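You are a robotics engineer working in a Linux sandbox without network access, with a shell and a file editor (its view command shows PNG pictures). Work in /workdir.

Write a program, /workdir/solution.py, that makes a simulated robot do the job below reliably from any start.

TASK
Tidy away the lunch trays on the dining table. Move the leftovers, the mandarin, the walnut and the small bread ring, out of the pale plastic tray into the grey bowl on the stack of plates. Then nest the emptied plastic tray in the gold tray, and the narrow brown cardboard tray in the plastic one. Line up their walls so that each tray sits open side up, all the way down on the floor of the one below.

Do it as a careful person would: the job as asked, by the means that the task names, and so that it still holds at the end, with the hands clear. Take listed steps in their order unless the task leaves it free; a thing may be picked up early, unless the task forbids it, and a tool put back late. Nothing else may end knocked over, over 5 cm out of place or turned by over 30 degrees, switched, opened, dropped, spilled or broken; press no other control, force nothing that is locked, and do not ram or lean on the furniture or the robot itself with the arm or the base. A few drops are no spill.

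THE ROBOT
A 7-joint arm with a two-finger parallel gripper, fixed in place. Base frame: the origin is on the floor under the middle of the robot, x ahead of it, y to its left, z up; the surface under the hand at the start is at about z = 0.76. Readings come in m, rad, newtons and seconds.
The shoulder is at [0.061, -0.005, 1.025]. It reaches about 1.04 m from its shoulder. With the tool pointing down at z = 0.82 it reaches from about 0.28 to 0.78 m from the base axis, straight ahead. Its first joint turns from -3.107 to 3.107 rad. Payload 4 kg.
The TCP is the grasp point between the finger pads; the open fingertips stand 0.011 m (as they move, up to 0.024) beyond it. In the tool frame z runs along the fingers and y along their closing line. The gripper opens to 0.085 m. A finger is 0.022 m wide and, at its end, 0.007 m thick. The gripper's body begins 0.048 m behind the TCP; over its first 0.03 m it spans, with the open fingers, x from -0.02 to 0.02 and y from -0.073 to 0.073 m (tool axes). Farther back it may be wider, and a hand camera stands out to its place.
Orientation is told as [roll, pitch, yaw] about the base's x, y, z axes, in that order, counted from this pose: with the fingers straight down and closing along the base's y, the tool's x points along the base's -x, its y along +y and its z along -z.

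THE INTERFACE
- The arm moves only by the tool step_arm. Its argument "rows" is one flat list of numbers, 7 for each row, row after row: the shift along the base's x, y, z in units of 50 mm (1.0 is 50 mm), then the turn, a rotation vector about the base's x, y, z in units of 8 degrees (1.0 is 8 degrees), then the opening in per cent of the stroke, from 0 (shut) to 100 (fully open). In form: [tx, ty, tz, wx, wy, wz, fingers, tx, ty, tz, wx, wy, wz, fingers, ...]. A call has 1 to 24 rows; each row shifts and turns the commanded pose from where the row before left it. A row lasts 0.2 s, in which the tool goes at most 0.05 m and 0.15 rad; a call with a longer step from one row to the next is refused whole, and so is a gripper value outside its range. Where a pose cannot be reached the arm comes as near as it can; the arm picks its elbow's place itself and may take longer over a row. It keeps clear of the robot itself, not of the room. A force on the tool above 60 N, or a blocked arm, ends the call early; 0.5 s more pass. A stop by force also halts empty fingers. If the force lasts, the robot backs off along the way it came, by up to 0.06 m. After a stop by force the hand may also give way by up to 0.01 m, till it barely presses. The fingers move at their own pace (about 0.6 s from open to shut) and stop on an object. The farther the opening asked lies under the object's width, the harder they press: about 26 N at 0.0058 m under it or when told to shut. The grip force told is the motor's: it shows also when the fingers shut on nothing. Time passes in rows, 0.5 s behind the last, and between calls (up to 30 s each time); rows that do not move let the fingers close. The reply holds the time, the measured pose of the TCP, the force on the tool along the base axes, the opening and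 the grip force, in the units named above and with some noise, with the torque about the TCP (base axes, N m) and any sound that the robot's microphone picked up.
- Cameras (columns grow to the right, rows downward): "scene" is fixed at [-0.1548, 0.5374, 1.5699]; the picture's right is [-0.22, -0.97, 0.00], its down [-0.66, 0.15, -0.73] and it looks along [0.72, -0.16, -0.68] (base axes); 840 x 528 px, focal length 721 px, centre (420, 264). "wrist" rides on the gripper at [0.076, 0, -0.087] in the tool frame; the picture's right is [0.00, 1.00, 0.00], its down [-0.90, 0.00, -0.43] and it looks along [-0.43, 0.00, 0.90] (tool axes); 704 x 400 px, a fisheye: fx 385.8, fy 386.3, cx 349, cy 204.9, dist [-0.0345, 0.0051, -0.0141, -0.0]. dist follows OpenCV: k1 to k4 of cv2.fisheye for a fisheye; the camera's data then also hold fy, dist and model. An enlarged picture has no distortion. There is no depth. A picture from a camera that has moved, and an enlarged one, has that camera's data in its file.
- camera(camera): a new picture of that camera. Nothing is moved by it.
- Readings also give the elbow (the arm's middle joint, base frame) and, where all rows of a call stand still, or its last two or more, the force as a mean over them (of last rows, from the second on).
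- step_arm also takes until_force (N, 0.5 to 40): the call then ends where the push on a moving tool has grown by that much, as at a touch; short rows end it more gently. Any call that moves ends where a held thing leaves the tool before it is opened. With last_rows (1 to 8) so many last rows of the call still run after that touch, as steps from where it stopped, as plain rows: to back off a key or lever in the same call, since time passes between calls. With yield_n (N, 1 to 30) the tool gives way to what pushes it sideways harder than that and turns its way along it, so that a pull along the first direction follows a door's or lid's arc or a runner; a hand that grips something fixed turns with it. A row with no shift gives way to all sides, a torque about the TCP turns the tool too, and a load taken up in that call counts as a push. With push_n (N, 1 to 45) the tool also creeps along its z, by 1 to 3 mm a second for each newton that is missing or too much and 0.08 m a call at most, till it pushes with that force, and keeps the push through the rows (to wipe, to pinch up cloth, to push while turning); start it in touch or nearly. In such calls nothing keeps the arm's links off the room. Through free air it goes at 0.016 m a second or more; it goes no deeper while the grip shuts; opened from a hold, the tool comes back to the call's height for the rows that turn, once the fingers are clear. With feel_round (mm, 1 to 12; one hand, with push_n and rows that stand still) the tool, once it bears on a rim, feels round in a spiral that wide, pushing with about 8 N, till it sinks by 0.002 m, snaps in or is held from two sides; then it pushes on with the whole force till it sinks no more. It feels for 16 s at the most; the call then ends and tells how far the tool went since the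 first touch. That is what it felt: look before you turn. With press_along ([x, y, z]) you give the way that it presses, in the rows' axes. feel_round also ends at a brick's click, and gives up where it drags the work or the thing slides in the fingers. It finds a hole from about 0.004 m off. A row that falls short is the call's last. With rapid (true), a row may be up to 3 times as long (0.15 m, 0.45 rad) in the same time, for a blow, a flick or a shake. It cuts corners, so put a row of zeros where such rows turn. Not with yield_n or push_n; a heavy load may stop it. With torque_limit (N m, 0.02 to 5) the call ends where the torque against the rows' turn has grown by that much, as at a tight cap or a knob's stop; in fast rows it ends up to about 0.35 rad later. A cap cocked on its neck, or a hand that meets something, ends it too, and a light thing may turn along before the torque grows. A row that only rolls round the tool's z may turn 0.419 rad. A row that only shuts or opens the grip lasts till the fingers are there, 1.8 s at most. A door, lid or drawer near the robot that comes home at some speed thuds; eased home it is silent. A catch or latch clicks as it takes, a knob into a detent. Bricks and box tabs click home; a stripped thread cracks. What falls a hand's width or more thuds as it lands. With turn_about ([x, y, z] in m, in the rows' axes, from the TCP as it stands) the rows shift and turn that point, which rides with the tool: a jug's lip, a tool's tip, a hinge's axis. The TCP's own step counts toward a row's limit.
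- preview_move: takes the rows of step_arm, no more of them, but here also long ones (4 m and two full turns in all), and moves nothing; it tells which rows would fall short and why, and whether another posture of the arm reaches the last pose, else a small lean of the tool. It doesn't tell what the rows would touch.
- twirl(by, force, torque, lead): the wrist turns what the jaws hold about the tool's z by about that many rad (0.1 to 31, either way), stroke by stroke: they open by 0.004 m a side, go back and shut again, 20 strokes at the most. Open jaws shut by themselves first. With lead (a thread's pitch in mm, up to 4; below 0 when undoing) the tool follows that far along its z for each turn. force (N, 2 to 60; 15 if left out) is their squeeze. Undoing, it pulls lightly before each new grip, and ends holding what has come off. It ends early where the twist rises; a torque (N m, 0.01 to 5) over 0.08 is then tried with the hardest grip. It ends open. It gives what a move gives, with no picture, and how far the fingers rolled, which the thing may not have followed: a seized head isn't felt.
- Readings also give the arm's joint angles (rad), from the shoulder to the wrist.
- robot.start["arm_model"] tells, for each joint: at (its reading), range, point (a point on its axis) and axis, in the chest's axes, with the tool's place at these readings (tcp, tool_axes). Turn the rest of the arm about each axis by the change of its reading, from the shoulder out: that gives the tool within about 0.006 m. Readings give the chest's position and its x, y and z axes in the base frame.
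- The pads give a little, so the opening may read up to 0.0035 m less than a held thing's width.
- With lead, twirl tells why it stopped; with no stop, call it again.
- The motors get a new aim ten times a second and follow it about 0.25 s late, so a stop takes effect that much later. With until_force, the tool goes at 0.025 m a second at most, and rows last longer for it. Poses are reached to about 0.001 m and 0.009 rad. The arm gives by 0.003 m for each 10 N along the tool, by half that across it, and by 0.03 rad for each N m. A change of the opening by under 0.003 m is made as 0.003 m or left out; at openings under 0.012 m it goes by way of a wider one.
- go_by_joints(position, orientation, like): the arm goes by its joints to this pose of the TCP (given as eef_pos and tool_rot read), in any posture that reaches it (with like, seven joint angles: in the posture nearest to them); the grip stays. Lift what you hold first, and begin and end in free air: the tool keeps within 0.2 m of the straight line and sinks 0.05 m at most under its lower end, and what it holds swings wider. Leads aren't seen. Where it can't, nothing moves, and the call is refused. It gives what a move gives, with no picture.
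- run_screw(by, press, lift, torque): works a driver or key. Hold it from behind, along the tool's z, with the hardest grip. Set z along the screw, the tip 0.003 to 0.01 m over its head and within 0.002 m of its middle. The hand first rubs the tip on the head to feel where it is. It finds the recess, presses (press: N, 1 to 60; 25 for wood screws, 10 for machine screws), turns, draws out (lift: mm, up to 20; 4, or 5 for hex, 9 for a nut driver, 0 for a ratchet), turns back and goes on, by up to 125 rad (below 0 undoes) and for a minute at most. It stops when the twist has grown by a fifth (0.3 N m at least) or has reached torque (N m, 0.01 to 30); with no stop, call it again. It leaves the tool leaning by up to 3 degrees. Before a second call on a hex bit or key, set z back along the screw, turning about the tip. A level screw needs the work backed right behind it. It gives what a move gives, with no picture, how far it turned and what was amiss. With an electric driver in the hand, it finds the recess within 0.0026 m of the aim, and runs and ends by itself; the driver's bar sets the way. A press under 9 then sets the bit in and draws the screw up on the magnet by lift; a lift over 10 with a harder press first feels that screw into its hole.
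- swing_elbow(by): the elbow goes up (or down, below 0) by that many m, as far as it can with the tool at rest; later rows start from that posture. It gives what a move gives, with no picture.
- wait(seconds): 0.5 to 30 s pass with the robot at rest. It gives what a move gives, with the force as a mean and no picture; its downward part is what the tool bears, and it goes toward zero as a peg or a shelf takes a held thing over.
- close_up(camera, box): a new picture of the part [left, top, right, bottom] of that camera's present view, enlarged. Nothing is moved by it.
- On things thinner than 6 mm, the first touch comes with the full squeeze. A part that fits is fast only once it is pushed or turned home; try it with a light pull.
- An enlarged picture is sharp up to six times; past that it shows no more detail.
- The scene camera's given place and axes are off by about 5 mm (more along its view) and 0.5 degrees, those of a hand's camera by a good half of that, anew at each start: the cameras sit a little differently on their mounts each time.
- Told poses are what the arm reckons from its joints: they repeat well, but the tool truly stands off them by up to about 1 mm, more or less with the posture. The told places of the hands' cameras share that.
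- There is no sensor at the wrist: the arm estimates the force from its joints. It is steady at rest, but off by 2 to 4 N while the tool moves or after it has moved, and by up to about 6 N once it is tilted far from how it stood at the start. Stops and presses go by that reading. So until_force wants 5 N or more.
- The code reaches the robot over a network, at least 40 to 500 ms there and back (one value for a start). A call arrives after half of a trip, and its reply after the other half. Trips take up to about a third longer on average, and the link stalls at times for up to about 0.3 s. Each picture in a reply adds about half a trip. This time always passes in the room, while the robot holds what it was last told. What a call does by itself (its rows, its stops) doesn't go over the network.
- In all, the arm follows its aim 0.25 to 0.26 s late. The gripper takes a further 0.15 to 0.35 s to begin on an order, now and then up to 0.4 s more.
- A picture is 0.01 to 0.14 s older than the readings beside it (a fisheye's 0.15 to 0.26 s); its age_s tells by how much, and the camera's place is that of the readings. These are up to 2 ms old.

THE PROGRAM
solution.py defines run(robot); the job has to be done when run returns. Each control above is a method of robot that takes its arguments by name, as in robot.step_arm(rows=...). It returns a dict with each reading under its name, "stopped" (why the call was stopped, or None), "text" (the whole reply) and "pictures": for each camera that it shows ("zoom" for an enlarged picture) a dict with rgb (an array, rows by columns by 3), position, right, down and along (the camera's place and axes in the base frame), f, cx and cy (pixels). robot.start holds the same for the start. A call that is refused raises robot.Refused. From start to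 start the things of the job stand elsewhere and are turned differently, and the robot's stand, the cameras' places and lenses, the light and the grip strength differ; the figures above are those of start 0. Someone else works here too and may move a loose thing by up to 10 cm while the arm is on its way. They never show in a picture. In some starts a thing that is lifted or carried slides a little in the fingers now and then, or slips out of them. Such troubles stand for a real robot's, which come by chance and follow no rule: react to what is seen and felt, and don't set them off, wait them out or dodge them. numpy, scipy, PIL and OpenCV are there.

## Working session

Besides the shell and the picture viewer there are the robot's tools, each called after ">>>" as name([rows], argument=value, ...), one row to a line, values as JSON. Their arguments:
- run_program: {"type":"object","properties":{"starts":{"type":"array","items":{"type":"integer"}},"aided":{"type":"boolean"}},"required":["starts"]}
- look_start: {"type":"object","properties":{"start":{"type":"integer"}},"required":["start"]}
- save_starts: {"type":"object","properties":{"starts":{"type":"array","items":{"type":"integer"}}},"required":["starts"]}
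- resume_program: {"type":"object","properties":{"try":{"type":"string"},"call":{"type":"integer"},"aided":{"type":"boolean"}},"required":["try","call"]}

Start 0 reads:
t: 0.0
eef_pos: [0.4895, 0.2366, 1.104]
tool_rot: [0.002, 0.0, 0.0]
ft_force: [0.0, 0.0, 0.0]
torque: [0.0, 0.0, 0.0]
finger_gap: 0.0851
gripper_force: 0.1
joint angles: [0.269, 0.464, -0.414, 1.108, 0.18, 1.602, 2.503]
elbow: [0.2409, 0.044, 1.4021]
chest position: [-0.0001, -0.0, 1.0247]
chest axes: [[1.0, 0.0002, 0.0], [-0.0002, 1.0, 0.0], [0.0, 0.0, 1.0]]
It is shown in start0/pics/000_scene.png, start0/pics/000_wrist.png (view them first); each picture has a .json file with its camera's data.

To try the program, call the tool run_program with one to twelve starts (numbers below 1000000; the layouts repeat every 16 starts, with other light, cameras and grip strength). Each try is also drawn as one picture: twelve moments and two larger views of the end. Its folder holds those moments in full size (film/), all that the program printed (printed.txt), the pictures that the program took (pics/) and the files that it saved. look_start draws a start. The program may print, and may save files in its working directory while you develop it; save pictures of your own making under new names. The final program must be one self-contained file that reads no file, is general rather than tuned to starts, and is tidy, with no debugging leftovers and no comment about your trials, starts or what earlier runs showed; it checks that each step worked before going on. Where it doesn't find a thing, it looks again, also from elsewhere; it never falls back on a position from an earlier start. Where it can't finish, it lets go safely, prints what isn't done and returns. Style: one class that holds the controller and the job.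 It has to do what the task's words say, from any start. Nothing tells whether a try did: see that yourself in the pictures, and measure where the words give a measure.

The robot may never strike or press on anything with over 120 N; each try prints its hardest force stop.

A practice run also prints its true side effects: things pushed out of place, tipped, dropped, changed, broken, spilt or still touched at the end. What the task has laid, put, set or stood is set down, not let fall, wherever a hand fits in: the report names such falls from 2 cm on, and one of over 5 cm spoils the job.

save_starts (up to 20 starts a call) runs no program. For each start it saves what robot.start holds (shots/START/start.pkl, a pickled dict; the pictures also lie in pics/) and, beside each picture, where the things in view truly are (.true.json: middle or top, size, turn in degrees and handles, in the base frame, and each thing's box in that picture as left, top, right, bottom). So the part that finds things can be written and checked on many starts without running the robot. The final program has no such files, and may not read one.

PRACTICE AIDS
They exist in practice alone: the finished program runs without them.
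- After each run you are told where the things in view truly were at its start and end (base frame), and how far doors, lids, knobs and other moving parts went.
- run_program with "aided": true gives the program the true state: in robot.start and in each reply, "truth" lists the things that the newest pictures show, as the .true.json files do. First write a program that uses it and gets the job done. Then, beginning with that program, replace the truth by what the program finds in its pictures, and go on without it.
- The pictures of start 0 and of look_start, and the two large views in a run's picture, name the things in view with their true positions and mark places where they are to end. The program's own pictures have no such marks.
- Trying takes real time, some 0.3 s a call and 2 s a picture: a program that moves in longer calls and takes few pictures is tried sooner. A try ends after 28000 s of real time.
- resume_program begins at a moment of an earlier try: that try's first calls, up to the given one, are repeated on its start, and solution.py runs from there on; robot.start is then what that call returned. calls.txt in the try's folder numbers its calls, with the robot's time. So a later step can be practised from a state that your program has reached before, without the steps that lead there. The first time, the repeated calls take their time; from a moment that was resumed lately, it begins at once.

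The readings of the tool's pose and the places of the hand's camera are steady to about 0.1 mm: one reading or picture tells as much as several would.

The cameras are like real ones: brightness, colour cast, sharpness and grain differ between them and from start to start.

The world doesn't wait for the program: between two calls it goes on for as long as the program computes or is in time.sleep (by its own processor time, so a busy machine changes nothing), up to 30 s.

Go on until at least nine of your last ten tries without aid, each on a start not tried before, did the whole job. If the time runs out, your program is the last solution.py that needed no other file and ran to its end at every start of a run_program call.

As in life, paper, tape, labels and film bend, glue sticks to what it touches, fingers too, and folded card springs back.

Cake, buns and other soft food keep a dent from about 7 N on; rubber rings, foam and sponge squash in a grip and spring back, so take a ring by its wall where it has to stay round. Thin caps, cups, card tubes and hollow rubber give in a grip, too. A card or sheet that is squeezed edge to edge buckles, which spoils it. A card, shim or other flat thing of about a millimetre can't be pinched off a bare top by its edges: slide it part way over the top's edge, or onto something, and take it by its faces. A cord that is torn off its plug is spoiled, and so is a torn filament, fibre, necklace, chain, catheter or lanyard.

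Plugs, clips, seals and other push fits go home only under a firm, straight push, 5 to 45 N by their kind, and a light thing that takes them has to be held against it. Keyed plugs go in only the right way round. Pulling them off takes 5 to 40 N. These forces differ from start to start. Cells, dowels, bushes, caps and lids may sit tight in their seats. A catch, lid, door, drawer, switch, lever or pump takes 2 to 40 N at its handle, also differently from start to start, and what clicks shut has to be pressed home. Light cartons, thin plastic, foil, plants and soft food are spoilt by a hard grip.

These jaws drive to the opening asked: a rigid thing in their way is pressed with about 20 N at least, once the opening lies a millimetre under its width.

```bash
cd /workdir; ls -laR . | head -50; cat start0/pics/*.json; nproc; free -g; python3 -c "import cv2, scipy, numpy; print(cv2.__version__, scipy.__version__, numpy.__version__)"; python3 --version; pip list 2>/dev/null
```

```text
.:
total 16
drwxr-xr-x  4 agent agent 4096 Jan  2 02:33 .
drwxr-xr-x 22 root  root  4096 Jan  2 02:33 ..
drwxr-xr-x  2 agent agent 4096 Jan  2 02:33 pics
drwxr-xr-x  3 agent agent 4096 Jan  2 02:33 start0

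./pics:
total 8
drwxr-xr-x 2 agent agent 4096 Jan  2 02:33 .
drwxr-xr-x 4 agent agent 4096 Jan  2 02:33 ..

./start0:
total 12
drwxr-xr-x 3 agent agent 4096 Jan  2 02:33 .
drwxr-xr-x 4 agent agent 4096 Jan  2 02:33 ..
drwxr-xr-x 2 agent agent 4096 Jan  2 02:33 pics

./start0/pics:
total 1080
drwxr-xr-x 2 agent agent   4096 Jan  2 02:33 .
drwxr-xr-x 3 agent agent   4096 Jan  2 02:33 ..
-rw-r--r-- 1 agent agent    199 Jan  1  1970 000_scene.json
-rw-r--r-- 1 agent agent 650680 Jan  1  1970 000_scene.png
-rw-r--r-- 1 agent agent    267 Jan  1  1970 000_wrist.json
-rw-r--r-- 1 agent agent 435404 Jan  1  1970 000_wrist.png
{"position": [-0.1548, 0.5374, 1.5699], "right": [-0.2224, -0.975, 0.0], "down": [-0.6623, 0.1511, -0.7339], "along": [0.7155, -0.1632, -0.6793], "f": 721.3, "cx": 420.0, "cy": 264.0, "age_s": 0.045}{"position": [0.4138, 0.2362, 1.1911], "right": [0.001, 1.0, 0.0027], "down": [0.9027, -0.0021, 0.4303], "along": [0.4303, 0.002, -0.9027], "f": 385.8, "cx": 349.0, "cy": 204.9, "fy": 386.3, "dist": [-0.0345, 0.0051, -0.0141, -0.0], "model": "fisheye", "age_s": 0.25}2
               total        used        free      shared  buff/cache   available
Mem:               3           0           3           0           0           3
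Swap:              0           0           0
4.12.0 1.16.1 2.3.5
Python 3.13.15
```

View /workdir/start0/pics/000_scene.png

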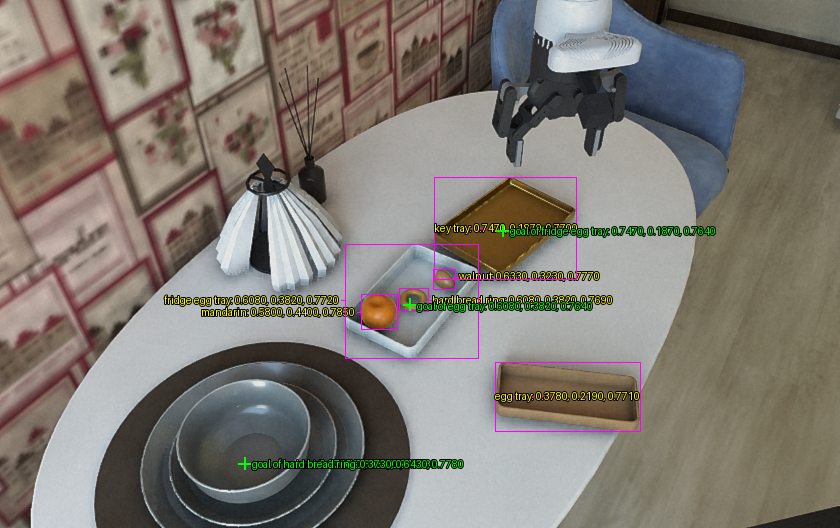

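View /workdir/start0/pics/000_wrist.png

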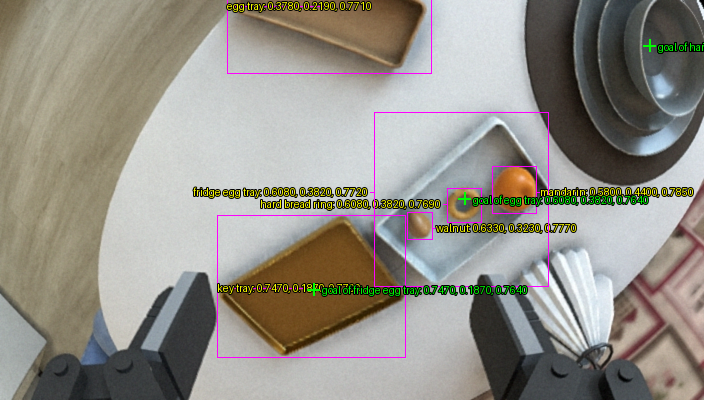

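>>> save_starts(starts=[0,1,2,3,4,5,6,7,8,9,10,11,12,13,14,15])

```text
shots/0: start.pkl, pics/000_scene.true.json, pics/000_wrist.true.json
shots/1: start.pkl, pics/000_scene.true.json, pics/000_wrist.true.json
shots/2: start.pkl, pics/000_scene.true.json, pics/000_wrist.true.json
shots/3: start.pkl, pics/000_scene.true.json, pics/000_wrist.true.json
shots/4: start.pkl, pics/000_scene.true.json, pics/000_wrist.true.json
shots/5: start.pkl, pics/000_scene.true.json, pics/000_wrist.true.json
shots/6: start.pkl, pics/000_scene.true.json, pics/000_wrist.true.json
shots/7: start.pkl, pics/000_scene.true.json, pics/000_wrist.true.json
shots/8: start.pkl, pics/000_scene.true.json, pics/000_wrist.true.json
shots/9: start.pkl, pics/000_scene.true.json, pics/000_wrist.true.json
shots/10: start.pkl, pics/000_scene.true.json, pics/000_wrist.true.json
shots/11: start.pkl, pics/000_scene.true.json, pics/000_wrist.true.json
shots/12: start.pkl, pics/000_scene.true.json, pics/000_wrist.true.json
shots/13: start.pkl, pics/000_scene.true.json, pics/000_wrist.true.json
shots/14: start.pkl, pics/000_scene.true.json, pics/000_wrist.true.json
shots/15: start.pkl, pics/000_scene.true.json, pics/000_wrist.true.json
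```

```bash
cd /workdir; ls shots/0 shots/0/pics; cat shots/0/pics/000_scene.true.json; echo; cat shots/0/pics/000_wrist.true.json; python3 -c "
import pickle
d=pickle.load(open('shots/0/start.pkl','rb'))
for k,v in d.items():
    if k=='pictures':
        for c,p in v.items(): print(c,{a:(b if a!='rgb' else b.shape) for a,b in p.items()})
    else: print(k,v)
"
```

```text
shots/0:
pics
start.pkl

shots/0/pics:
000_scene.json
000_scene.png
000_scene.true.json
000_wrist.json
000_wrist.png
000_wrist.true.json
{"time_s": 0.0, "things": [{"name": "mandarin", "centre": [0.58, 0.44, 0.785], "size": [0.056, 0.056, 0.044], "yaw": -135.0, "tilt": 5, "foot_top_z": [0.76, 0.81], "box": [361, 294, 397, 329]}, {"name": "laid bowl", "top": [0.373, 0.643, 0.778], "size": [0.069, 0.069], "yaw": -135.0}, {"name": "walnut", "centre": [0.633, 0.323, 0.777], "size": [0.038, 0.031, 0.029], "yaw": -135.0, "tilt": 17, "foot_top_z": [0.757, 0.797], "box": [433, 269, 455, 289]}, {"name": "hard bread ring", "centre": [0.608, 0.382, 0.769], "size": [0.045, 0.039, 0.011], "yaw": -135.0, "tilt": 0, "foot_top_z": [0.764, 0.775], "box": [399, 288, 428, 311]}, {"name": "fridge egg tray", "centre": [0.608, 0.382, 0.772], "size": [0.125, 0.2, 0.025], "yaw": -135.0, "tilt": 0, "foot_top_z": [0.76, 0.785], "box": [345, 244, 478, 358]}, {"name": "key tray", "top": [0.747, 0.187, 0.764], "size": [0.212, 0.142], "yaw": -55.0}, {"name": "egg tray", "centre": [0.378, 0.219, 0.771], "size": [0.19, 0.08, 0.022], "yaw": -111.0, "tilt": 0, "foot_top_z": [0.76, 0.782], "box": [495, 362, 640, 431]}, {"name": "fridge egg tray", "top": [0.608, 0.382, 0.764], "size": [0.117, 0.192], "yaw": -135.0}, {"name": "key tray", "centre": [0.747, 0.187, 0.77], "size": [0.22, 0.15, 0.02], "yaw": -55.0, "tilt": 0, "foot_top_z":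 [0.76, 0.78], "box": [434, 177, 576, 279]}]}
{"time_s": 0.0, "things": [{"name": "mandarin", "centre": [0.58, 0.44, 0.785], "size": [0.056, 0.056, 0.044], "yaw": -135.0, "tilt": 5, "foot_top_z": [0.76, 0.81], "box": [492, 166, 536, 213]}, {"name": "laid bowl", "top": [0.373, 0.643, 0.778], "size": [0.069, 0.069], "yaw": -135.0}, {"name": "walnut", "centre": [0.633, 0.323, 0.777], "size": [0.038, 0.031, 0.029], "yaw": -135.0, "tilt": 17, "foot_top_z": [0.757, 0.797], "box": [407, 212, 432, 239]}, {"name": "hard bread ring", "centre": [0.608, 0.382, 0.769], "size": [0.045, 0.039, 0.011], "yaw": -135.0, "tilt": 0, "foot_top_z": [0.764, 0.775], "box": [447, 188, 481, 222]}, {"name": "fridge egg tray", "centre": [0.608, 0.382, 0.772], "size": [0.125, 0.2, 0.025], "yaw": -135.0, "tilt": 0, "foot_top_z": [0.76, 0.785], "box": [374, 112, 548, 286]}, {"name": "key tray", "top": [0.747, 0.187, 0.764], "size": [0.212, 0.142], "yaw": -55.0}, {"name": "egg tray", "centre": [0.378, 0.219, 0.771], "size": [0.19, 0.08, 0.022], "yaw": -111.0, "tilt": 0, "foot_top_z": [0.76, 0.782], "box": [227, -55, 431, 73]}, {"name": "fridge egg tray", "top": [0.608, 0.382, 0.764], "size": [0.117, 0.192], "yaw": -135.0}, {"name": "key tray", "centre": [0.747, 0.187, 0.77], "size": [0.22, 0.15, 0.02], "yaw": -55.0, "tilt": 0, "foot_top_z": [0.76, 0.78], "box": [217, 215, 405, 357]}]}stopped None
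text t: 0.0
eef_pos: [0.4895, 0.2366, 1.104]
tool_rot: [0.002, 0.0, 0.0]
ft_force: [0.0, 0.0, 0.0]
torque: [0.0, 0.0, 0.0]
finger_gap: 0.0851
gripper_force: 0.1
joint angles: [0.269, 0.464, -0.414, 1.108, 0.18, 1.602, 2.503]
elbow: [0.2409, 0.044, 1.4021]
chest position: [-0.0001, -0.0, 1.0247]
chest axes: [[1.0, 0.0002, 0.0], [-0.0002, 1.0, 0.0], [0.0, 0.0, 1.0]]
t 0.0
eef_pos [0.4895, 0.2366, 1.104]
tool_rot [0.002, 0.0, 0.0]
ft_force [0.0, 0.0, 0.0]
torque [0.0, 0.0, 0.0]
finger_gap 0.0851
gripper_force 0.1
joint angles [0.269, 0.464, -0.414, 1.108, 0.18, 1.602, 2.503]
elbow [0.2409, 0.044, 1.4021]
chest position [-0.0001, -0.0, 1.0247]
chest axes [[1.0, 0.0002, 0.0], [-0.0002, 1.0, 0.0], [0.0, 0.0, 1.0]]
scene {'position': array([-0.1548,  0.5374,  1.5699]), 'right': array([-0.2224, -0.975 ,  0.    ]), 'down': array([-0.6623,  0.1511, -0.7339]), 'along': array([ 0.7155, -0.1632, -0.6793]), 'f': 721.3, 'cx': 420.0, 'cy': 264.0, 'age_s': 0.045, 'rgb': (528, 840, 3)}
wrist {'position': array([0.4138, 0.2362, 1.1911]), 'right': array([0.001 , 1.    , 0.0027]), 'down': array([ 0.9027, -0.0021,  0.4303]), 'along': array([ 0.4303,  0.002 , -0.9027]), 'f': 385.8, 'cx': 349.0, 'cy': 204.9, 'fy': 386.3, 'dist': array([-0.0345,  0.0051, -0.0141, -0.    ]), 'model': 'fisheye', 'age_s': 0.25, 'rgb': (400, 704, 3)}
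arm_model {'at': [0.26965, 0.46426, -0.41294, 1.10759, 0.18012, 1.60274, 2.50367], 'range': [[-3.05433, 3.05433], [-2.19911, 2.19911], [-3.05433, 3.05433], [0.03491, 2.53073], [-3.05433, 3.05433], [-2.04204, 2.04204], [-3.05433, 3.05433]], 'point': [[0.06, 0.0, -0.1284], [0.0614, -0.0052, 0.0], [0.1539, 0.0138, 0.1881], [0.241, 0.0439, 0.3774], [0.4047, 0.1728, 0.3853], [0.4897, 0.2359, 0.3887], [0.4896, 0.2362, 0.2213]], 'axis': [[0.0, 0.0, 1.0], [-0.2663, 0.9639, 0.0], [-0.4316, -0.1193, -0.8941], [-0.5898, 0.7873, 0.1797], [-0.8034, -0.5945, -0.0325], [-0.5949, 0.8038, 0.0008], [-0.0001, -0.001, 1.0]], 'slides': [False, False, False, False, False, False, False], 'tcp': [0.4896, 0.2364, 0.0792], 'tool_axes': [[-1.0, 0.0009, -0.0001], [0.0009, 1.0, 0.001], [0.0001, 0.001, -1.0]]}
```

```bash
cd /workdir; mkdir -p dev; cat > dev/ls.py <<'E'
import json,pickle,numpy as np,cv2
ims=[];ws=[]
for s in range(16):
    d=pickle.load(open(f'shots/{s}/start.pkl','rb'))
    t=json.load(open(f'shots/{s}/pics/000_scene.true.json'))
    print('---',s,d['eef_pos'],d['tool_rot'],d['joint angles'],d['chest position'],d['pictures']['scene']['position'],d['pictures']['scene']['along'],d['pictures']['scene']['f'],d['pictures']['wrist']['f'])
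    for o in t['things']:
        print('   ',o['name'],o.get('centre',o.get('top')),o['size'],o['yaw'],o.get('tilt'),o.get('foot_top_z'), 'r=%.3f'%np.hypot(*o.get('centre',o.get('top'))[:2]))
    ims.append(d['pictures']['scene']['rgb']);ws.append(d['pictures']['wrist']['rgb'])
for k in range(4):
    m=np.vstack([np.hstack(ims[4*k+2*i:4*k+2*i+2]) for i in range(2)])
    cv2.imwrite(f'dev/scene{k}.png',m[...,::-1])
for k in range(2):
    m=np.vstack([np.hstack(ws[8*k+2*i:8*k+2*i+2]) for i in range(4)])
    cv2.imwrite(f'dev/wrist{k}.png',m[...,::-1])
E
python3 dev/ls.py
```

```text
--- 0 [0.4895, 0.2366, 1.104] [0.002, 0.0, 0.0] [0.269, 0.464, -0.414, 1.108, 0.18, 1.602, 2.503] [-0.0001, -0.0, 1.0247] [-0.1548  0.5374  1.5699] [ 0.7155 -0.1632 -0.6793] 721.3 385.8
    mandarin [0.58, 0.44, 0.785] [0.056, 0.056, 0.044] -135.0 5 [0.76, 0.81] r=0.728
    laid bowl [0.373, 0.643, 0.778] [0.069, 0.069] -135.0 None None r=0.743
    walnut [0.633, 0.323, 0.777] [0.038, 0.031, 0.029] -135.0 17 [0.757, 0.797] r=0.711
    hard bread ring [0.608, 0.382, 0.769] [0.045, 0.039, 0.011] -135.0 0 [0.764, 0.775] r=0.718
    fridge egg tray [0.608, 0.382, 0.772] [0.125, 0.2, 0.025] -135.0 0 [0.76, 0.785] r=0.718
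    key tray [0.747, 0.187, 0.764] [0.212, 0.142] -55.0 None None r=0.770
    egg tray [0.378, 0.219, 0.771] [0.19, 0.08, 0.022] -111.0 0 [0.76, 0.782] r=0.437
    fridge egg tray [0.608, 0.382, 0.764] [0.117, 0.192] -135.0 None None r=0.718
    key tray [0.747, 0.187, 0.77] [0.22, 0.15, 0.02] -55.0 0 [0.76, 0.78] r=0.770
--- 1 [0.3744, 0.0409, 1.1508] [0.0, -0.002, 0.0] [1.943, -0.419, 1.264, 1.545, 0.403, 1.717, 2.498] [0.0002, 0.0001, 1.0248] [-0.0735  0.7448  1.5612] [ 0.508  -0.479  -0.7159] 588.0 385.8
    mandarin [0.545, 0.405, 0.785] [0.056, 0.056, 0.044] -135.0 5 [0.76, 0.81] r=0.679
    laid bowl [0.337, 0.607, 0.778] [0.069, 0.069] -135.0 None None r=0.694
    walnut [0.597, 0.288, 0.777] [0.038, 0.031, 0.029] -135.0 17 [0.757, 0.797] r=0.663
    hard bread ring [0.573, 0.347, 0.769] [0.045, 0.039, 0.011] -135.0 0 [0.764, 0.775] r=0.670
    fridge egg tray [0.573, 0.347, 0.772] [0.125, 0.2, 0.025] -135.0 0 [0.76, 0.785] r=0.670
    key tray [0.566, 0.023, 0.764] [0.212, 0.142] -117.0 None None r=0.566
    egg tray [0.423, 0.164, 0.771] [0.19, 0.08, 0.022] 30.0 0 [0.76, 0.782] r=0.454
    fridge egg tray [0.573, 0.347, 0.764] [0.117, 0.192] -135.0 None None r=0.670
    key tray [0.566, 0.023, 0.77] [0.22, 0.15, 0.02] -117.0 0 [0.76, 0.78] r=0.566
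--- 2 [0.4607, 0.0097, 1.0636] [0.0, -0.004, 0.0] [-0.812, 0.515, -1.33, 1.525, 0.501, 1.491, 2.616] [0.0001, 0.0001, 1.025] [-0.19    0.4123  1.6329] [ 0.6567 -0.0227 -0.7538] 697.0 385.8
    mandarin [0.474, 0.476, 0.785] [0.056, 0.056, 0.044] -135.0 5 [0.76, 0.81] r=0.672
    laid bowl [0.266, 0.678, 0.778] [0.069, 0.069] -135.0 None None r=0.728
    walnut [0.527, 0.359, 0.777] [0.038, 0.031, 0.029] -135.0 17 [0.757, 0.797] r=0.638
    hard bread ring [0.502, 0.417, 0.769] [0.045, 0.039, 0.011] -135.0 0 [0.764, 0.775] r=0.653
    fridge egg tray [0.502, 0.417, 0.772] [0.125, 0.2, 0.025] -135.0 0 [0.76, 0.785] r=0.653
    key tray [0.666, 0.269, 0.764] [0.212, 0.142] -141.0 None None r=0.718
    egg tray [0.278, 0.251, 0.771] [0.19, 0.08, 0.022] 65.0 0 [0.76, 0.782] r=0.375
    fridge egg tray [0.502, 0.417, 0.764] [0.117, 0.192] -135.0 None None r=0.653
    key tray [0.666, 0.269, 0.77] [0.22, 0.15, 0.02] -141.0 0 [0.76, 0.78] r=0.718
--- 3 [0.1671, 0.3376, 1.1045] [0.0, 0.0, 0.0] [1.244, 0.098, -0.017, 1.566, 0.002, 1.477, 1.88] [-0.0002, -0.0001, 1.0249] [-0.3543  0.3555  1.4758] [ 0.8211  0.0308 -0.5699] 725.3 385.8
    mandarin [0.509, 0.44, 0.785] [0.056, 0.056, 0.044] -135.0 5 [0.76, 0.81] r=0.673
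    laid bowl [0.302, 0.643, 0.778] [0.069, 0.069] -135.0 None None r=0.710
    walnut [0.562, 0.323, 0.777] [0.038, 0.031, 0.029] -135.0 17 [0.757, 0.797] r=0.648
    hard bread ring [0.537, 0.382, 0.769] [0.045, 0.039, 0.011] -135.0 0 [0.764, 0.775] r=0.659
    fridge egg tray [0.537, 0.382, 0.772] [0.125, 0.2, 0.025] -135.0 0 [0.76, 0.785] r=0.659
    key tray [0.589, 0.098, 0.764] [0.212, 0.142] 44.0 None None r=0.597
    egg tray [0.39, 0.239, 0.771] [0.19, 0.08, 0.022] 3.0 0 [0.76, 0.782] r=0.457
    fridge egg tray [0.537, 0.382, 0.764] [0.117, 0.192] -135.0 None None r=0.659
--- 4 [0.451, 0.0899, 1.0933] [0.002, -0.002, -0.004] [-0.503, 0.372, -1.059, 1.443, 0.323, 1.511, 2.594] [0.0002, -0.0, 1.0249] [0.1223 1.0127 1.4427] [ 0.2221 -0.7444 -0.6297] 602.7 385.8
    mandarin [0.509, 0.44, 0.785] [0.056, 0.056, 0.044] -135.0 5 [0.76, 0.81] r=0.673
    laid bowl [0.302, 0.643, 0.778] [0.069, 0.069] -135.0 None None r=0.710
    walnut [0.562, 0.323, 0.777] [0.038, 0.031, 0.029] -135.0 17 [0.757, 0.797] r=0.648
    hard bread ring [0.537, 0.382, 0.769] [0.045, 0.039, 0.011] -135.0 0 [0.764, 0.775] r=0.659
    fridge egg tray [0.537, 0.382, 0.772] [0.125, 0.2, 0.025] -135.0 0 [0.76, 0.785] r=0.659
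    key tray [0.501, 0.063, 0.764] [0.212, 0.142] -153.0 None None r=0.505
    egg tray [0.386, 0.276, 0.771] [0.19, 0.08, 0.022] -16.0 0 [0.76, 0.782] r=0.475
    fridge egg tray [0.537, 0.382, 0.764] [0.117, 0.192] -135.0 None None r=0.659
    key tray [0.501, 0.063, 0.77] [0.22, 0.15, 0.02] -153.0 0 [0.76, 0.78] r=0.505
--- 5 [0.1415, 0.3484, 1.1019] [0.0, 0.0, 0.0] [1.328, 0.108, -0.009, 1.564, 0.002, 1.47, 1.803] [-0.0, 0.0001, 1.0249] [ 0.9441 -0.2504  1.4601] [-0.5122  0.5975 -0.6169] 495.5 385.8
    mandarin [0.509, 0.44, 0.785] [0.056, 0.056, 0.044] -135.0 5 [0.76, 0.81] r=0.673
    laid bowl [0.302, 0.643, 0.778] [0.069, 0.069] -135.0 None None r=0.710
    walnut [0.562, 0.323, 0.777] [0.038, 0.031, 0.029] -135.0 17 [0.757, 0.797] r=0.648
    hard bread ring [0.537, 0.382, 0.769] [0.045, 0.039, 0.011] -135.0 0 [0.764, 0.775] r=0.659
    fridge egg tray [0.537, 0.382, 0.772] [0.125, 0.2, 0.025] -135.0 0 [0.76, 0.785] r=0.659
    key tray [0.72, 0.219, 0.764] [0.212, 0.142] -51.0 None None r=0.753
    egg tray [0.303, 0.257, 0.771] [0.19, 0.08, 0.022] -64.0 0 [0.76, 0.782] r=0.397
    fridge egg tray [0.537, 0.382, 0.764] [0.117, 0.192] -135.0 None None r=0.659
--- 6 [0.4599, 0.0207, 1.0695] [0.002, -0.002, -0.004] [-0.805, 0.632, -1.524, 1.508, 0.632, 1.592, 2.447] [-0.0, -0.0001, 1.0249] [ 0.093  -0.7456  1.5824] [ 0.336   0.6127 -0.7153] 464.0 385.8
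    mandarin [0.621, -0.099, 0.785] [0.056, 0.056, 0.044] 180.0 5 [0.76, 0.81] r=0.629
    laid bowl [0.618, 0.191, 0.778] [0.069, 0.069] 180.0 None None r=0.647
    walnut [0.576, -0.219, 0.777] [0.038, 0.031, 0.029] 180.0 17 [0.757, 0.797] r=0.616
    hard bread ring [0.6, -0.16, 0.769] [0.045, 0.039, 0.011] 180.0 0 [0.764, 0.775] r=0.621
    fridge egg tray [0.6, -0.16, 0.772] [0.125, 0.2, 0.025] 180.0 0 [0.76, 0.785] r=0.621
    key tray [0.432, -0.41, 0.764] [0.212, 0.142] -114.0 None None r=0.596
    egg tray [0.307, -0.084, 0.771] [0.19, 0.08, 0.022] 74.0 0 [0.76, 0.782] r=0.318
    fridge egg tray [0.6, -0.16, 0.764] [0.117, 0.192] 180.0 None None r=0.621
    soup bowl [0.618, 0.191, 0.805] [0.16, 0.156, 0.066] 180.0 0 [0.772, 0.838] r=0.647
    side plate [0.622, 0.181, 0.779] [0.21, 0.205, 0.021] 180.0 0 [0.768, 0.789] r=0.648
    dinner plate [0.624, 0.179, 0.775] [0.28, 0.273, 0.022] 180.0 0 [0.764, 0.785] r=0.649
    round place mat [0.622, 0.183, 0.762] [0.398, 0.398, 0.004] 180.0 0 [0.76, 0.764] r=0.648
    pleated napkin [0.808, -0.108, 0.829] [0.088, 0.067, 0.138] 143.0 0 [0.76, 0.898] r=0.815
--- 7 [0.0377, 0.3746, 1.1206] [0.004, 0.0, 0.0] [1.611, 0.145, -0.019, 1.463, 0.003, 1.532, 1.511] [0.0001, 0.0002, 1.0248] [-0.0235  0.7876  1.6192] [ 0.3856 -0.4833 -0.786 ] 579.0 385.8
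    mandarin [0.509, 0.44, 0.785] [0.056, 0.056, 0.044] -135.0 5 [0.76, 0.81] r=0.673
    laid bowl [0.302, 0.643, 0.778] [0.069, 0.069] -135.0 None None r=0.710
    walnut [0.562, 0.323, 0.777] [0.038, 0.031, 0.029] -135.0 17 [0.757, 0.797] r=0.648
    hard bread ring [0.537, 0.382, 0.769] [0.045, 0.039, 0.011] -135.0 0 [0.764, 0.775] r=0.659
    fridge egg tray [0.537, 0.382, 0.772] [0.125, 0.2, 0.025] -135.0 0 [0.76, 0.785] r=0.659
    key tray [0.471, 0.096, 0.764] [0.212, 0.142] -40.0 None None r=0.481
    egg tray [0.339, 0.24, 0.771] [0.19, 0.08, 0.022] -135.0 0 [0.76, 0.782] r=0.415
    fridge egg tray [0.537, 0.382, 0.764] [0.117, 0.192] -135.0 None None r=0.659
--- 8 [0.3067, 0.3428, 1.0998] [0.002, -0.002, -0.002] [1.018, 0.258, 0.099, 1.386, -0.026, 1.497, 2.222] [-0.0, -0.0, 1.0248] [-0.0049  0.7798  1.5639] [ 0.5241 -0.418  -0.742 ] 546.2 385.8
    mandarin [0.545, 0.476, 0.785] [0.056, 0.056, 0.044] -135.0 5 [0.76, 0.81] r=0.724
    laid bowl [0.337, 0.678, 0.778] [0.069, 0.069] -135.0 None None r=0.757
    walnut [0.597, 0.358, 0.777] [0.038, 0.031, 0.029] -135.0 17 [0.757, 0.797] r=0.696
    hard bread ring [0.573, 0.417, 0.769] [0.045, 0.039, 0.011] -135.0 0 [0.764, 0.775] r=0.709
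    fridge egg tray [0.573, 0.417, 0.772] [0.125, 0.2, 0.025] -135.0 0 [0.76, 0.785] r=0.709
    key tray [0.78, 0.268, 0.764] [0.212, 0.142] 72.0 None None r=0.825
    egg tray [0.411, 0.209, 0.771] [0.19, 0.08, 0.022] -29.0 0 [0.76, 0.782] r=0.461
    fridge egg tray [0.573, 0.417, 0.764] [0.117, 0.192] -135.0 None None r=0.709
--- 9 [0.445, 0.3122, 1.0911] [0.0, 0.0, -0.002] [0.628, 0.449, -0.087, 1.136, 0.038, 1.559, 2.431] [0.0001, -0.0001, 1.0248] [-0.2568  0.532   1.4971] [ 0.7687 -0.1601 -0.6192] 724.2 385.8
    mandarin [0.509, 0.44, 0.785] [0.056, 0.056, 0.044] -135.0 5 [0.76, 0.81] r=0.673
    laid bowl [0.302, 0.643, 0.778] [0.069, 0.069] -135.0 None None r=0.710
    walnut [0.562, 0.323, 0.777] [0.038, 0.031, 0.029] -135.0 17 [0.757, 0.797] r=0.648
    hard bread ring [0.537, 0.382, 0.769] [0.045, 0.039, 0.011] -135.0 0 [0.764, 0.775] r=0.659
    fridge egg tray [0.537, 0.382, 0.772] [0.125, 0.2, 0.025] -135.0 0 [0.76, 0.785] r=0.659
    key tray [0.689, 0.182, 0.764] [0.212, 0.142] -39.0 None None r=0.713
    egg tray [0.39, 0.225, 0.771] [0.19, 0.08, 0.022] -123.0 0 [0.76, 0.782] r=0.450
    fridge egg tray [0.537, 0.382, 0.764] [0.117, 0.192] -135.0 None None r=0.659
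    pleated napkin [0.671, 0.524, 0.829] [0.088, 0.067, 0.138] -127.0 0 [0.76, 0.898] r=0.851
    pleated napkin [0.647, 0.566, 0.829] [0.088, 0.067, 0.138] -172.0 0 [0.76, 0.898] r=0.860
    key tray [0.689, 0.182, 0.77] [0.22, 0.15, 0.02] -39.0 0 [0.76, 0.78] r=0.713
    pleated napkin [0.717, 0.513, 0.829] [0.088, 0.067, 0.138] -82.0 0 [0.76, 0.898] r=0.882
--- 10 [0.4586, 0.0365, 1.086] [0.0, 0.0, -0.002] [-0.757, 0.571, -1.459, 1.463, 0.567, 1.6, 2.478] [-0.0001, -0.0001, 1.0248] [0.3706 0.6485 1.4707] [ 0.1562 -0.7573 -0.6341] 605.3 385.8
    mandarin [0.621, -0.049, 0.785] [0.056, 0.056, 0.044] 180.0 5 [0.76, 0.81] r=0.623
    laid bowl [0.618, 0.241, 0.778] [0.069, 0.069] 180.0 None None r=0.663
    walnut [0.576, -0.169, 0.777] [0.038, 0.031, 0.029] 180.0 17 [0.757, 0.797] r=0.600
    hard bread ring [0.6, -0.11, 0.769] [0.045, 0.039, 0.011] 180.0 0 [0.764, 0.775] r=0.610
    fridge egg tray [0.6, -0.11, 0.772] [0.125, 0.2, 0.025] 180.0 0 [0.76, 0.785] r=0.610
    key tray [0.588, -0.357, 0.764] [0.212, 0.142] 5.0 None None r=0.688
    egg tray [0.341, -0.141, 0.771] [0.19, 0.08, 0.022] 17.0 0 [0.76, 0.782] r=0.369
    fridge egg tray [0.6, -0.11, 0.764] [0.117, 0.192] 180.0 None None r=0.610
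    soup bowl [0.618, 0.241, 0.805] [0.16, 0.156, 0.066] 180.0 0 [0.772, 0.838] r=0.663
    side plate [0.622, 0.231, 0.779] [0.21, 0.205, 0.021] 180.0 0 [0.768, 0.789] r=0.664
    dinner plate [0.624, 0.229, 0.775] [0.28, 0.273, 0.022] 180.0 0 [0.764, 0.785] r=0.665
    round place mat [0.622, 0.233, 0.762] [0.398, 0.398, 0.004] 180.0 0 [0.76, 0.764] r=0.664
--- 11 [0.2564, 0.2753, 1.1505] [0.0, 0.0, 0.0] [0.941, 0.058, -0.007, 1.466, 0.0, 1.618, 2.194] [-0.0, 0.0, 1.0248] [1.0338 0.1698 1.6115] [-0.7119  0.1011 -0.695 ] 693.3 385.8
    mandarin [0.509, 0.44, 0.785] [0.056, 0.056, 0.044] -135.0 5 [0.76, 0.81] r=0.673
    laid bowl [0.302, 0.643, 0.778] [0.069, 0.069] -135.0 None None r=0.710
    walnut [0.562, 0.323, 0.777] [0.038, 0.031, 0.029] -135.0 17 [0.757, 0.797] r=0.648
    hard bread ring [0.537, 0.382, 0.769] [0.045, 0.039, 0.011] -135.0 0 [0.764, 0.775] r=0.659
    fridge egg tray [0.537, 0.382, 0.772] [0.125, 0.2, 0.025] -135.0 0 [0.76, 0.785] r=0.659
    key tray [0.535, 0.057, 0.764] [0.212, 0.142] 67.0 None None r=0.538
    egg tray [0.448, 0.211, 0.771] [0.19, 0.08, 0.022] -139.0 0 [0.76, 0.782] r=0.495
    fridge egg tray [0.537, 0.382, 0.764] [0.117, 0.192] -135.0 None None r=0.659
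--- 12 [0.4173, 0.2023, 1.0724] [0.002, 0.002, -0.002] [-0.002, 0.316, -0.71, 1.475, 0.204, 1.426, 2.424] [0.0002, 0.0002, 1.0247] [0.0488 0.8548 1.6596] [ 0.2958 -0.4775 -0.8273] 560.6 385.8
    mandarin [0.509, 0.511, 0.785] [0.056, 0.056, 0.044] -135.0 5 [0.76, 0.81] r=0.721
    laid bowl [0.302, 0.714, 0.778] [0.069, 0.069] -135.0 None None r=0.775
    walnut [0.562, 0.394, 0.777] [0.038, 0.031, 0.029] -135.0 17 [0.757, 0.797] r=0.686
    hard bread ring [0.537, 0.453, 0.769] [0.045, 0.039, 0.011] -135.0 0 [0.764, 0.775] r=0.703
    fridge egg tray [0.537, 0.453, 0.772] [0.125, 0.2, 0.025] -135.0 0 [0.76, 0.785] r=0.703
    key tray [0.467, 0.15, 0.764] [0.212, 0.142] 28.0 None None r=0.490
    egg tray [0.318, 0.352, 0.771] [0.19, 0.08, 0.022] 137.0 0 [0.76, 0.782] r=0.474
    fridge egg tray [0.537, 0.453, 0.764] [0.117, 0.192] -135.0 None None r=0.703
    key tray [0.467, 0.15, 0.77] [0.22, 0.15, 0.02] 28.0 0 [0.76, 0.78] r=0.490
--- 13 [0.4582, -0.0397, 1.0766] [0.002, 0.0, 0.002] [0.853, 0.59, 1.641, 1.545, -0.592, 1.632, -2.379] [-0.0, 0.0001, 1.0247] [-0.2516  0.7063  1.469 ] [ 0.6867 -0.3963 -0.6094] 673.4 385.8
    mandarin [0.509, 0.44, 0.785] [0.056, 0.056, 0.044] -135.0 5 [0.76, 0.81] r=0.673
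    laid bowl [0.302, 0.643, 0.778] [0.069, 0.069] -135.0 None None r=0.710
    walnut [0.562, 0.323, 0.777] [0.038, 0.031, 0.029] -135.0 17 [0.757, 0.797] r=0.648
    hard bread ring [0.537, 0.382, 0.769] [0.045, 0.039, 0.011] -135.0 0 [0.764, 0.775] r=0.659
    fridge egg tray [0.537, 0.382, 0.772] [0.125, 0.2, 0.025] -135.0 0 [0.76, 0.785] r=0.659
    key tray [0.561, 0.068, 0.764] [0.212, 0.142] -125.0 None None r=0.565
    egg tray [0.324, 0.197, 0.771] [0.19, 0.08, 0.022] 111.0 0 [0.76, 0.782] r=0.379
    fridge egg tray [0.537, 0.382, 0.764] [0.117, 0.192] -135.0 None None r=0.659
    key tray [0.561, 0.068, 0.77] [0.22, 0.15, 0.02] -125.0 0 [0.76, 0.78] r=0.565
--- 14 [0.3991, -0.1852, 1.1311] [0.0, 0.0, 0.0] [-0.136, 0.173, 0.459, 1.408, -0.077, 1.578, -2.553] [0.0001, -0.0, 1.0247] [ 0.5076 -0.6923  1.6613] [-0.1275  0.6102 -0.782 ] 513.1 385.8
    mandarin [0.621, -0.049, 0.785] [0.056, 0.056, 0.044] 180.0 5 [0.76, 0.81] r=0.623
    laid bowl [0.618, 0.241, 0.778] [0.069, 0.069] -180.0 None None r=0.663
    walnut [0.576, -0.169, 0.777] [0.038, 0.031, 0.029] 180.0 17 [0.757, 0.797] r=0.600
    hard bread ring [0.6, -0.11, 0.769] [0.045, 0.039, 0.011] -180.0 0 [0.764, 0.775] r=0.610
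    fridge egg tray [0.6, -0.11, 0.772] [0.125, 0.2, 0.025] -180.0 0 [0.76, 0.785] r=0.610
    key tray [0.44, -0.36, 0.764] [0.212, 0.142] 156.0 None None r=0.569
    egg tray [0.392, -0.136, 0.771] [0.19, 0.08, 0.022] -27.0 0 [0.76, 0.782] r=0.415
    fridge egg tray [0.6, -0.11, 0.764] [0.117, 0.192] -180.0 None None r=0.610
    key tray [0.44, -0.36, 0.77] [0.22, 0.15, 0.02] 156.0 0 [0.76, 0.78] r=0.569
--- 15 [0.3738, 0.0428, 1.1371] [0.0, 0.0, 0.0] [1.946, -0.426, 1.267, 1.588, 0.408, 1.679, 2.482] [-0.0001, -0.0001, 1.0249] [-0.1425  0.3988  1.721 ] [ 0.5515 -0.0338 -0.8335] 725.3 385.8
    mandarin [0.474, 0.476, 0.785] [0.056, 0.056, 0.044] -135.0 5 [0.76, 0.81] r=0.672
    laid bowl [0.266, 0.678, 0.778] [0.069, 0.069] -135.0 None None r=0.728
    walnut [0.527, 0.359, 0.777] [0.038, 0.031, 0.029] -135.0 17 [0.757, 0.797] r=0.638
    hard bread ring [0.502, 0.417, 0.769] [0.045, 0.039, 0.011] -135.0 0 [0.764, 0.775] r=0.653
    fridge egg tray [0.502, 0.417, 0.772] [0.125, 0.2, 0.025] -135.0 0 [0.76, 0.785] r=0.653
    key tray [0.579, 0.138, 0.764] [0.212, 0.142] 166.0 None None r=0.595
    egg tray [0.303, 0.225, 0.771] [0.19, 0.08, 0.022] -79.0 0 [0.76, 0.782] r=0.377
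    fridge egg tray [0.502, 0.417, 0.764] [0.117, 0.192] -135.0 None None r=0.653
    key tray [0.579, 0.138, 0.77] [0.22, 0.15, 0.02] 166.0 0 [0.76, 0.78] r=0.595
```

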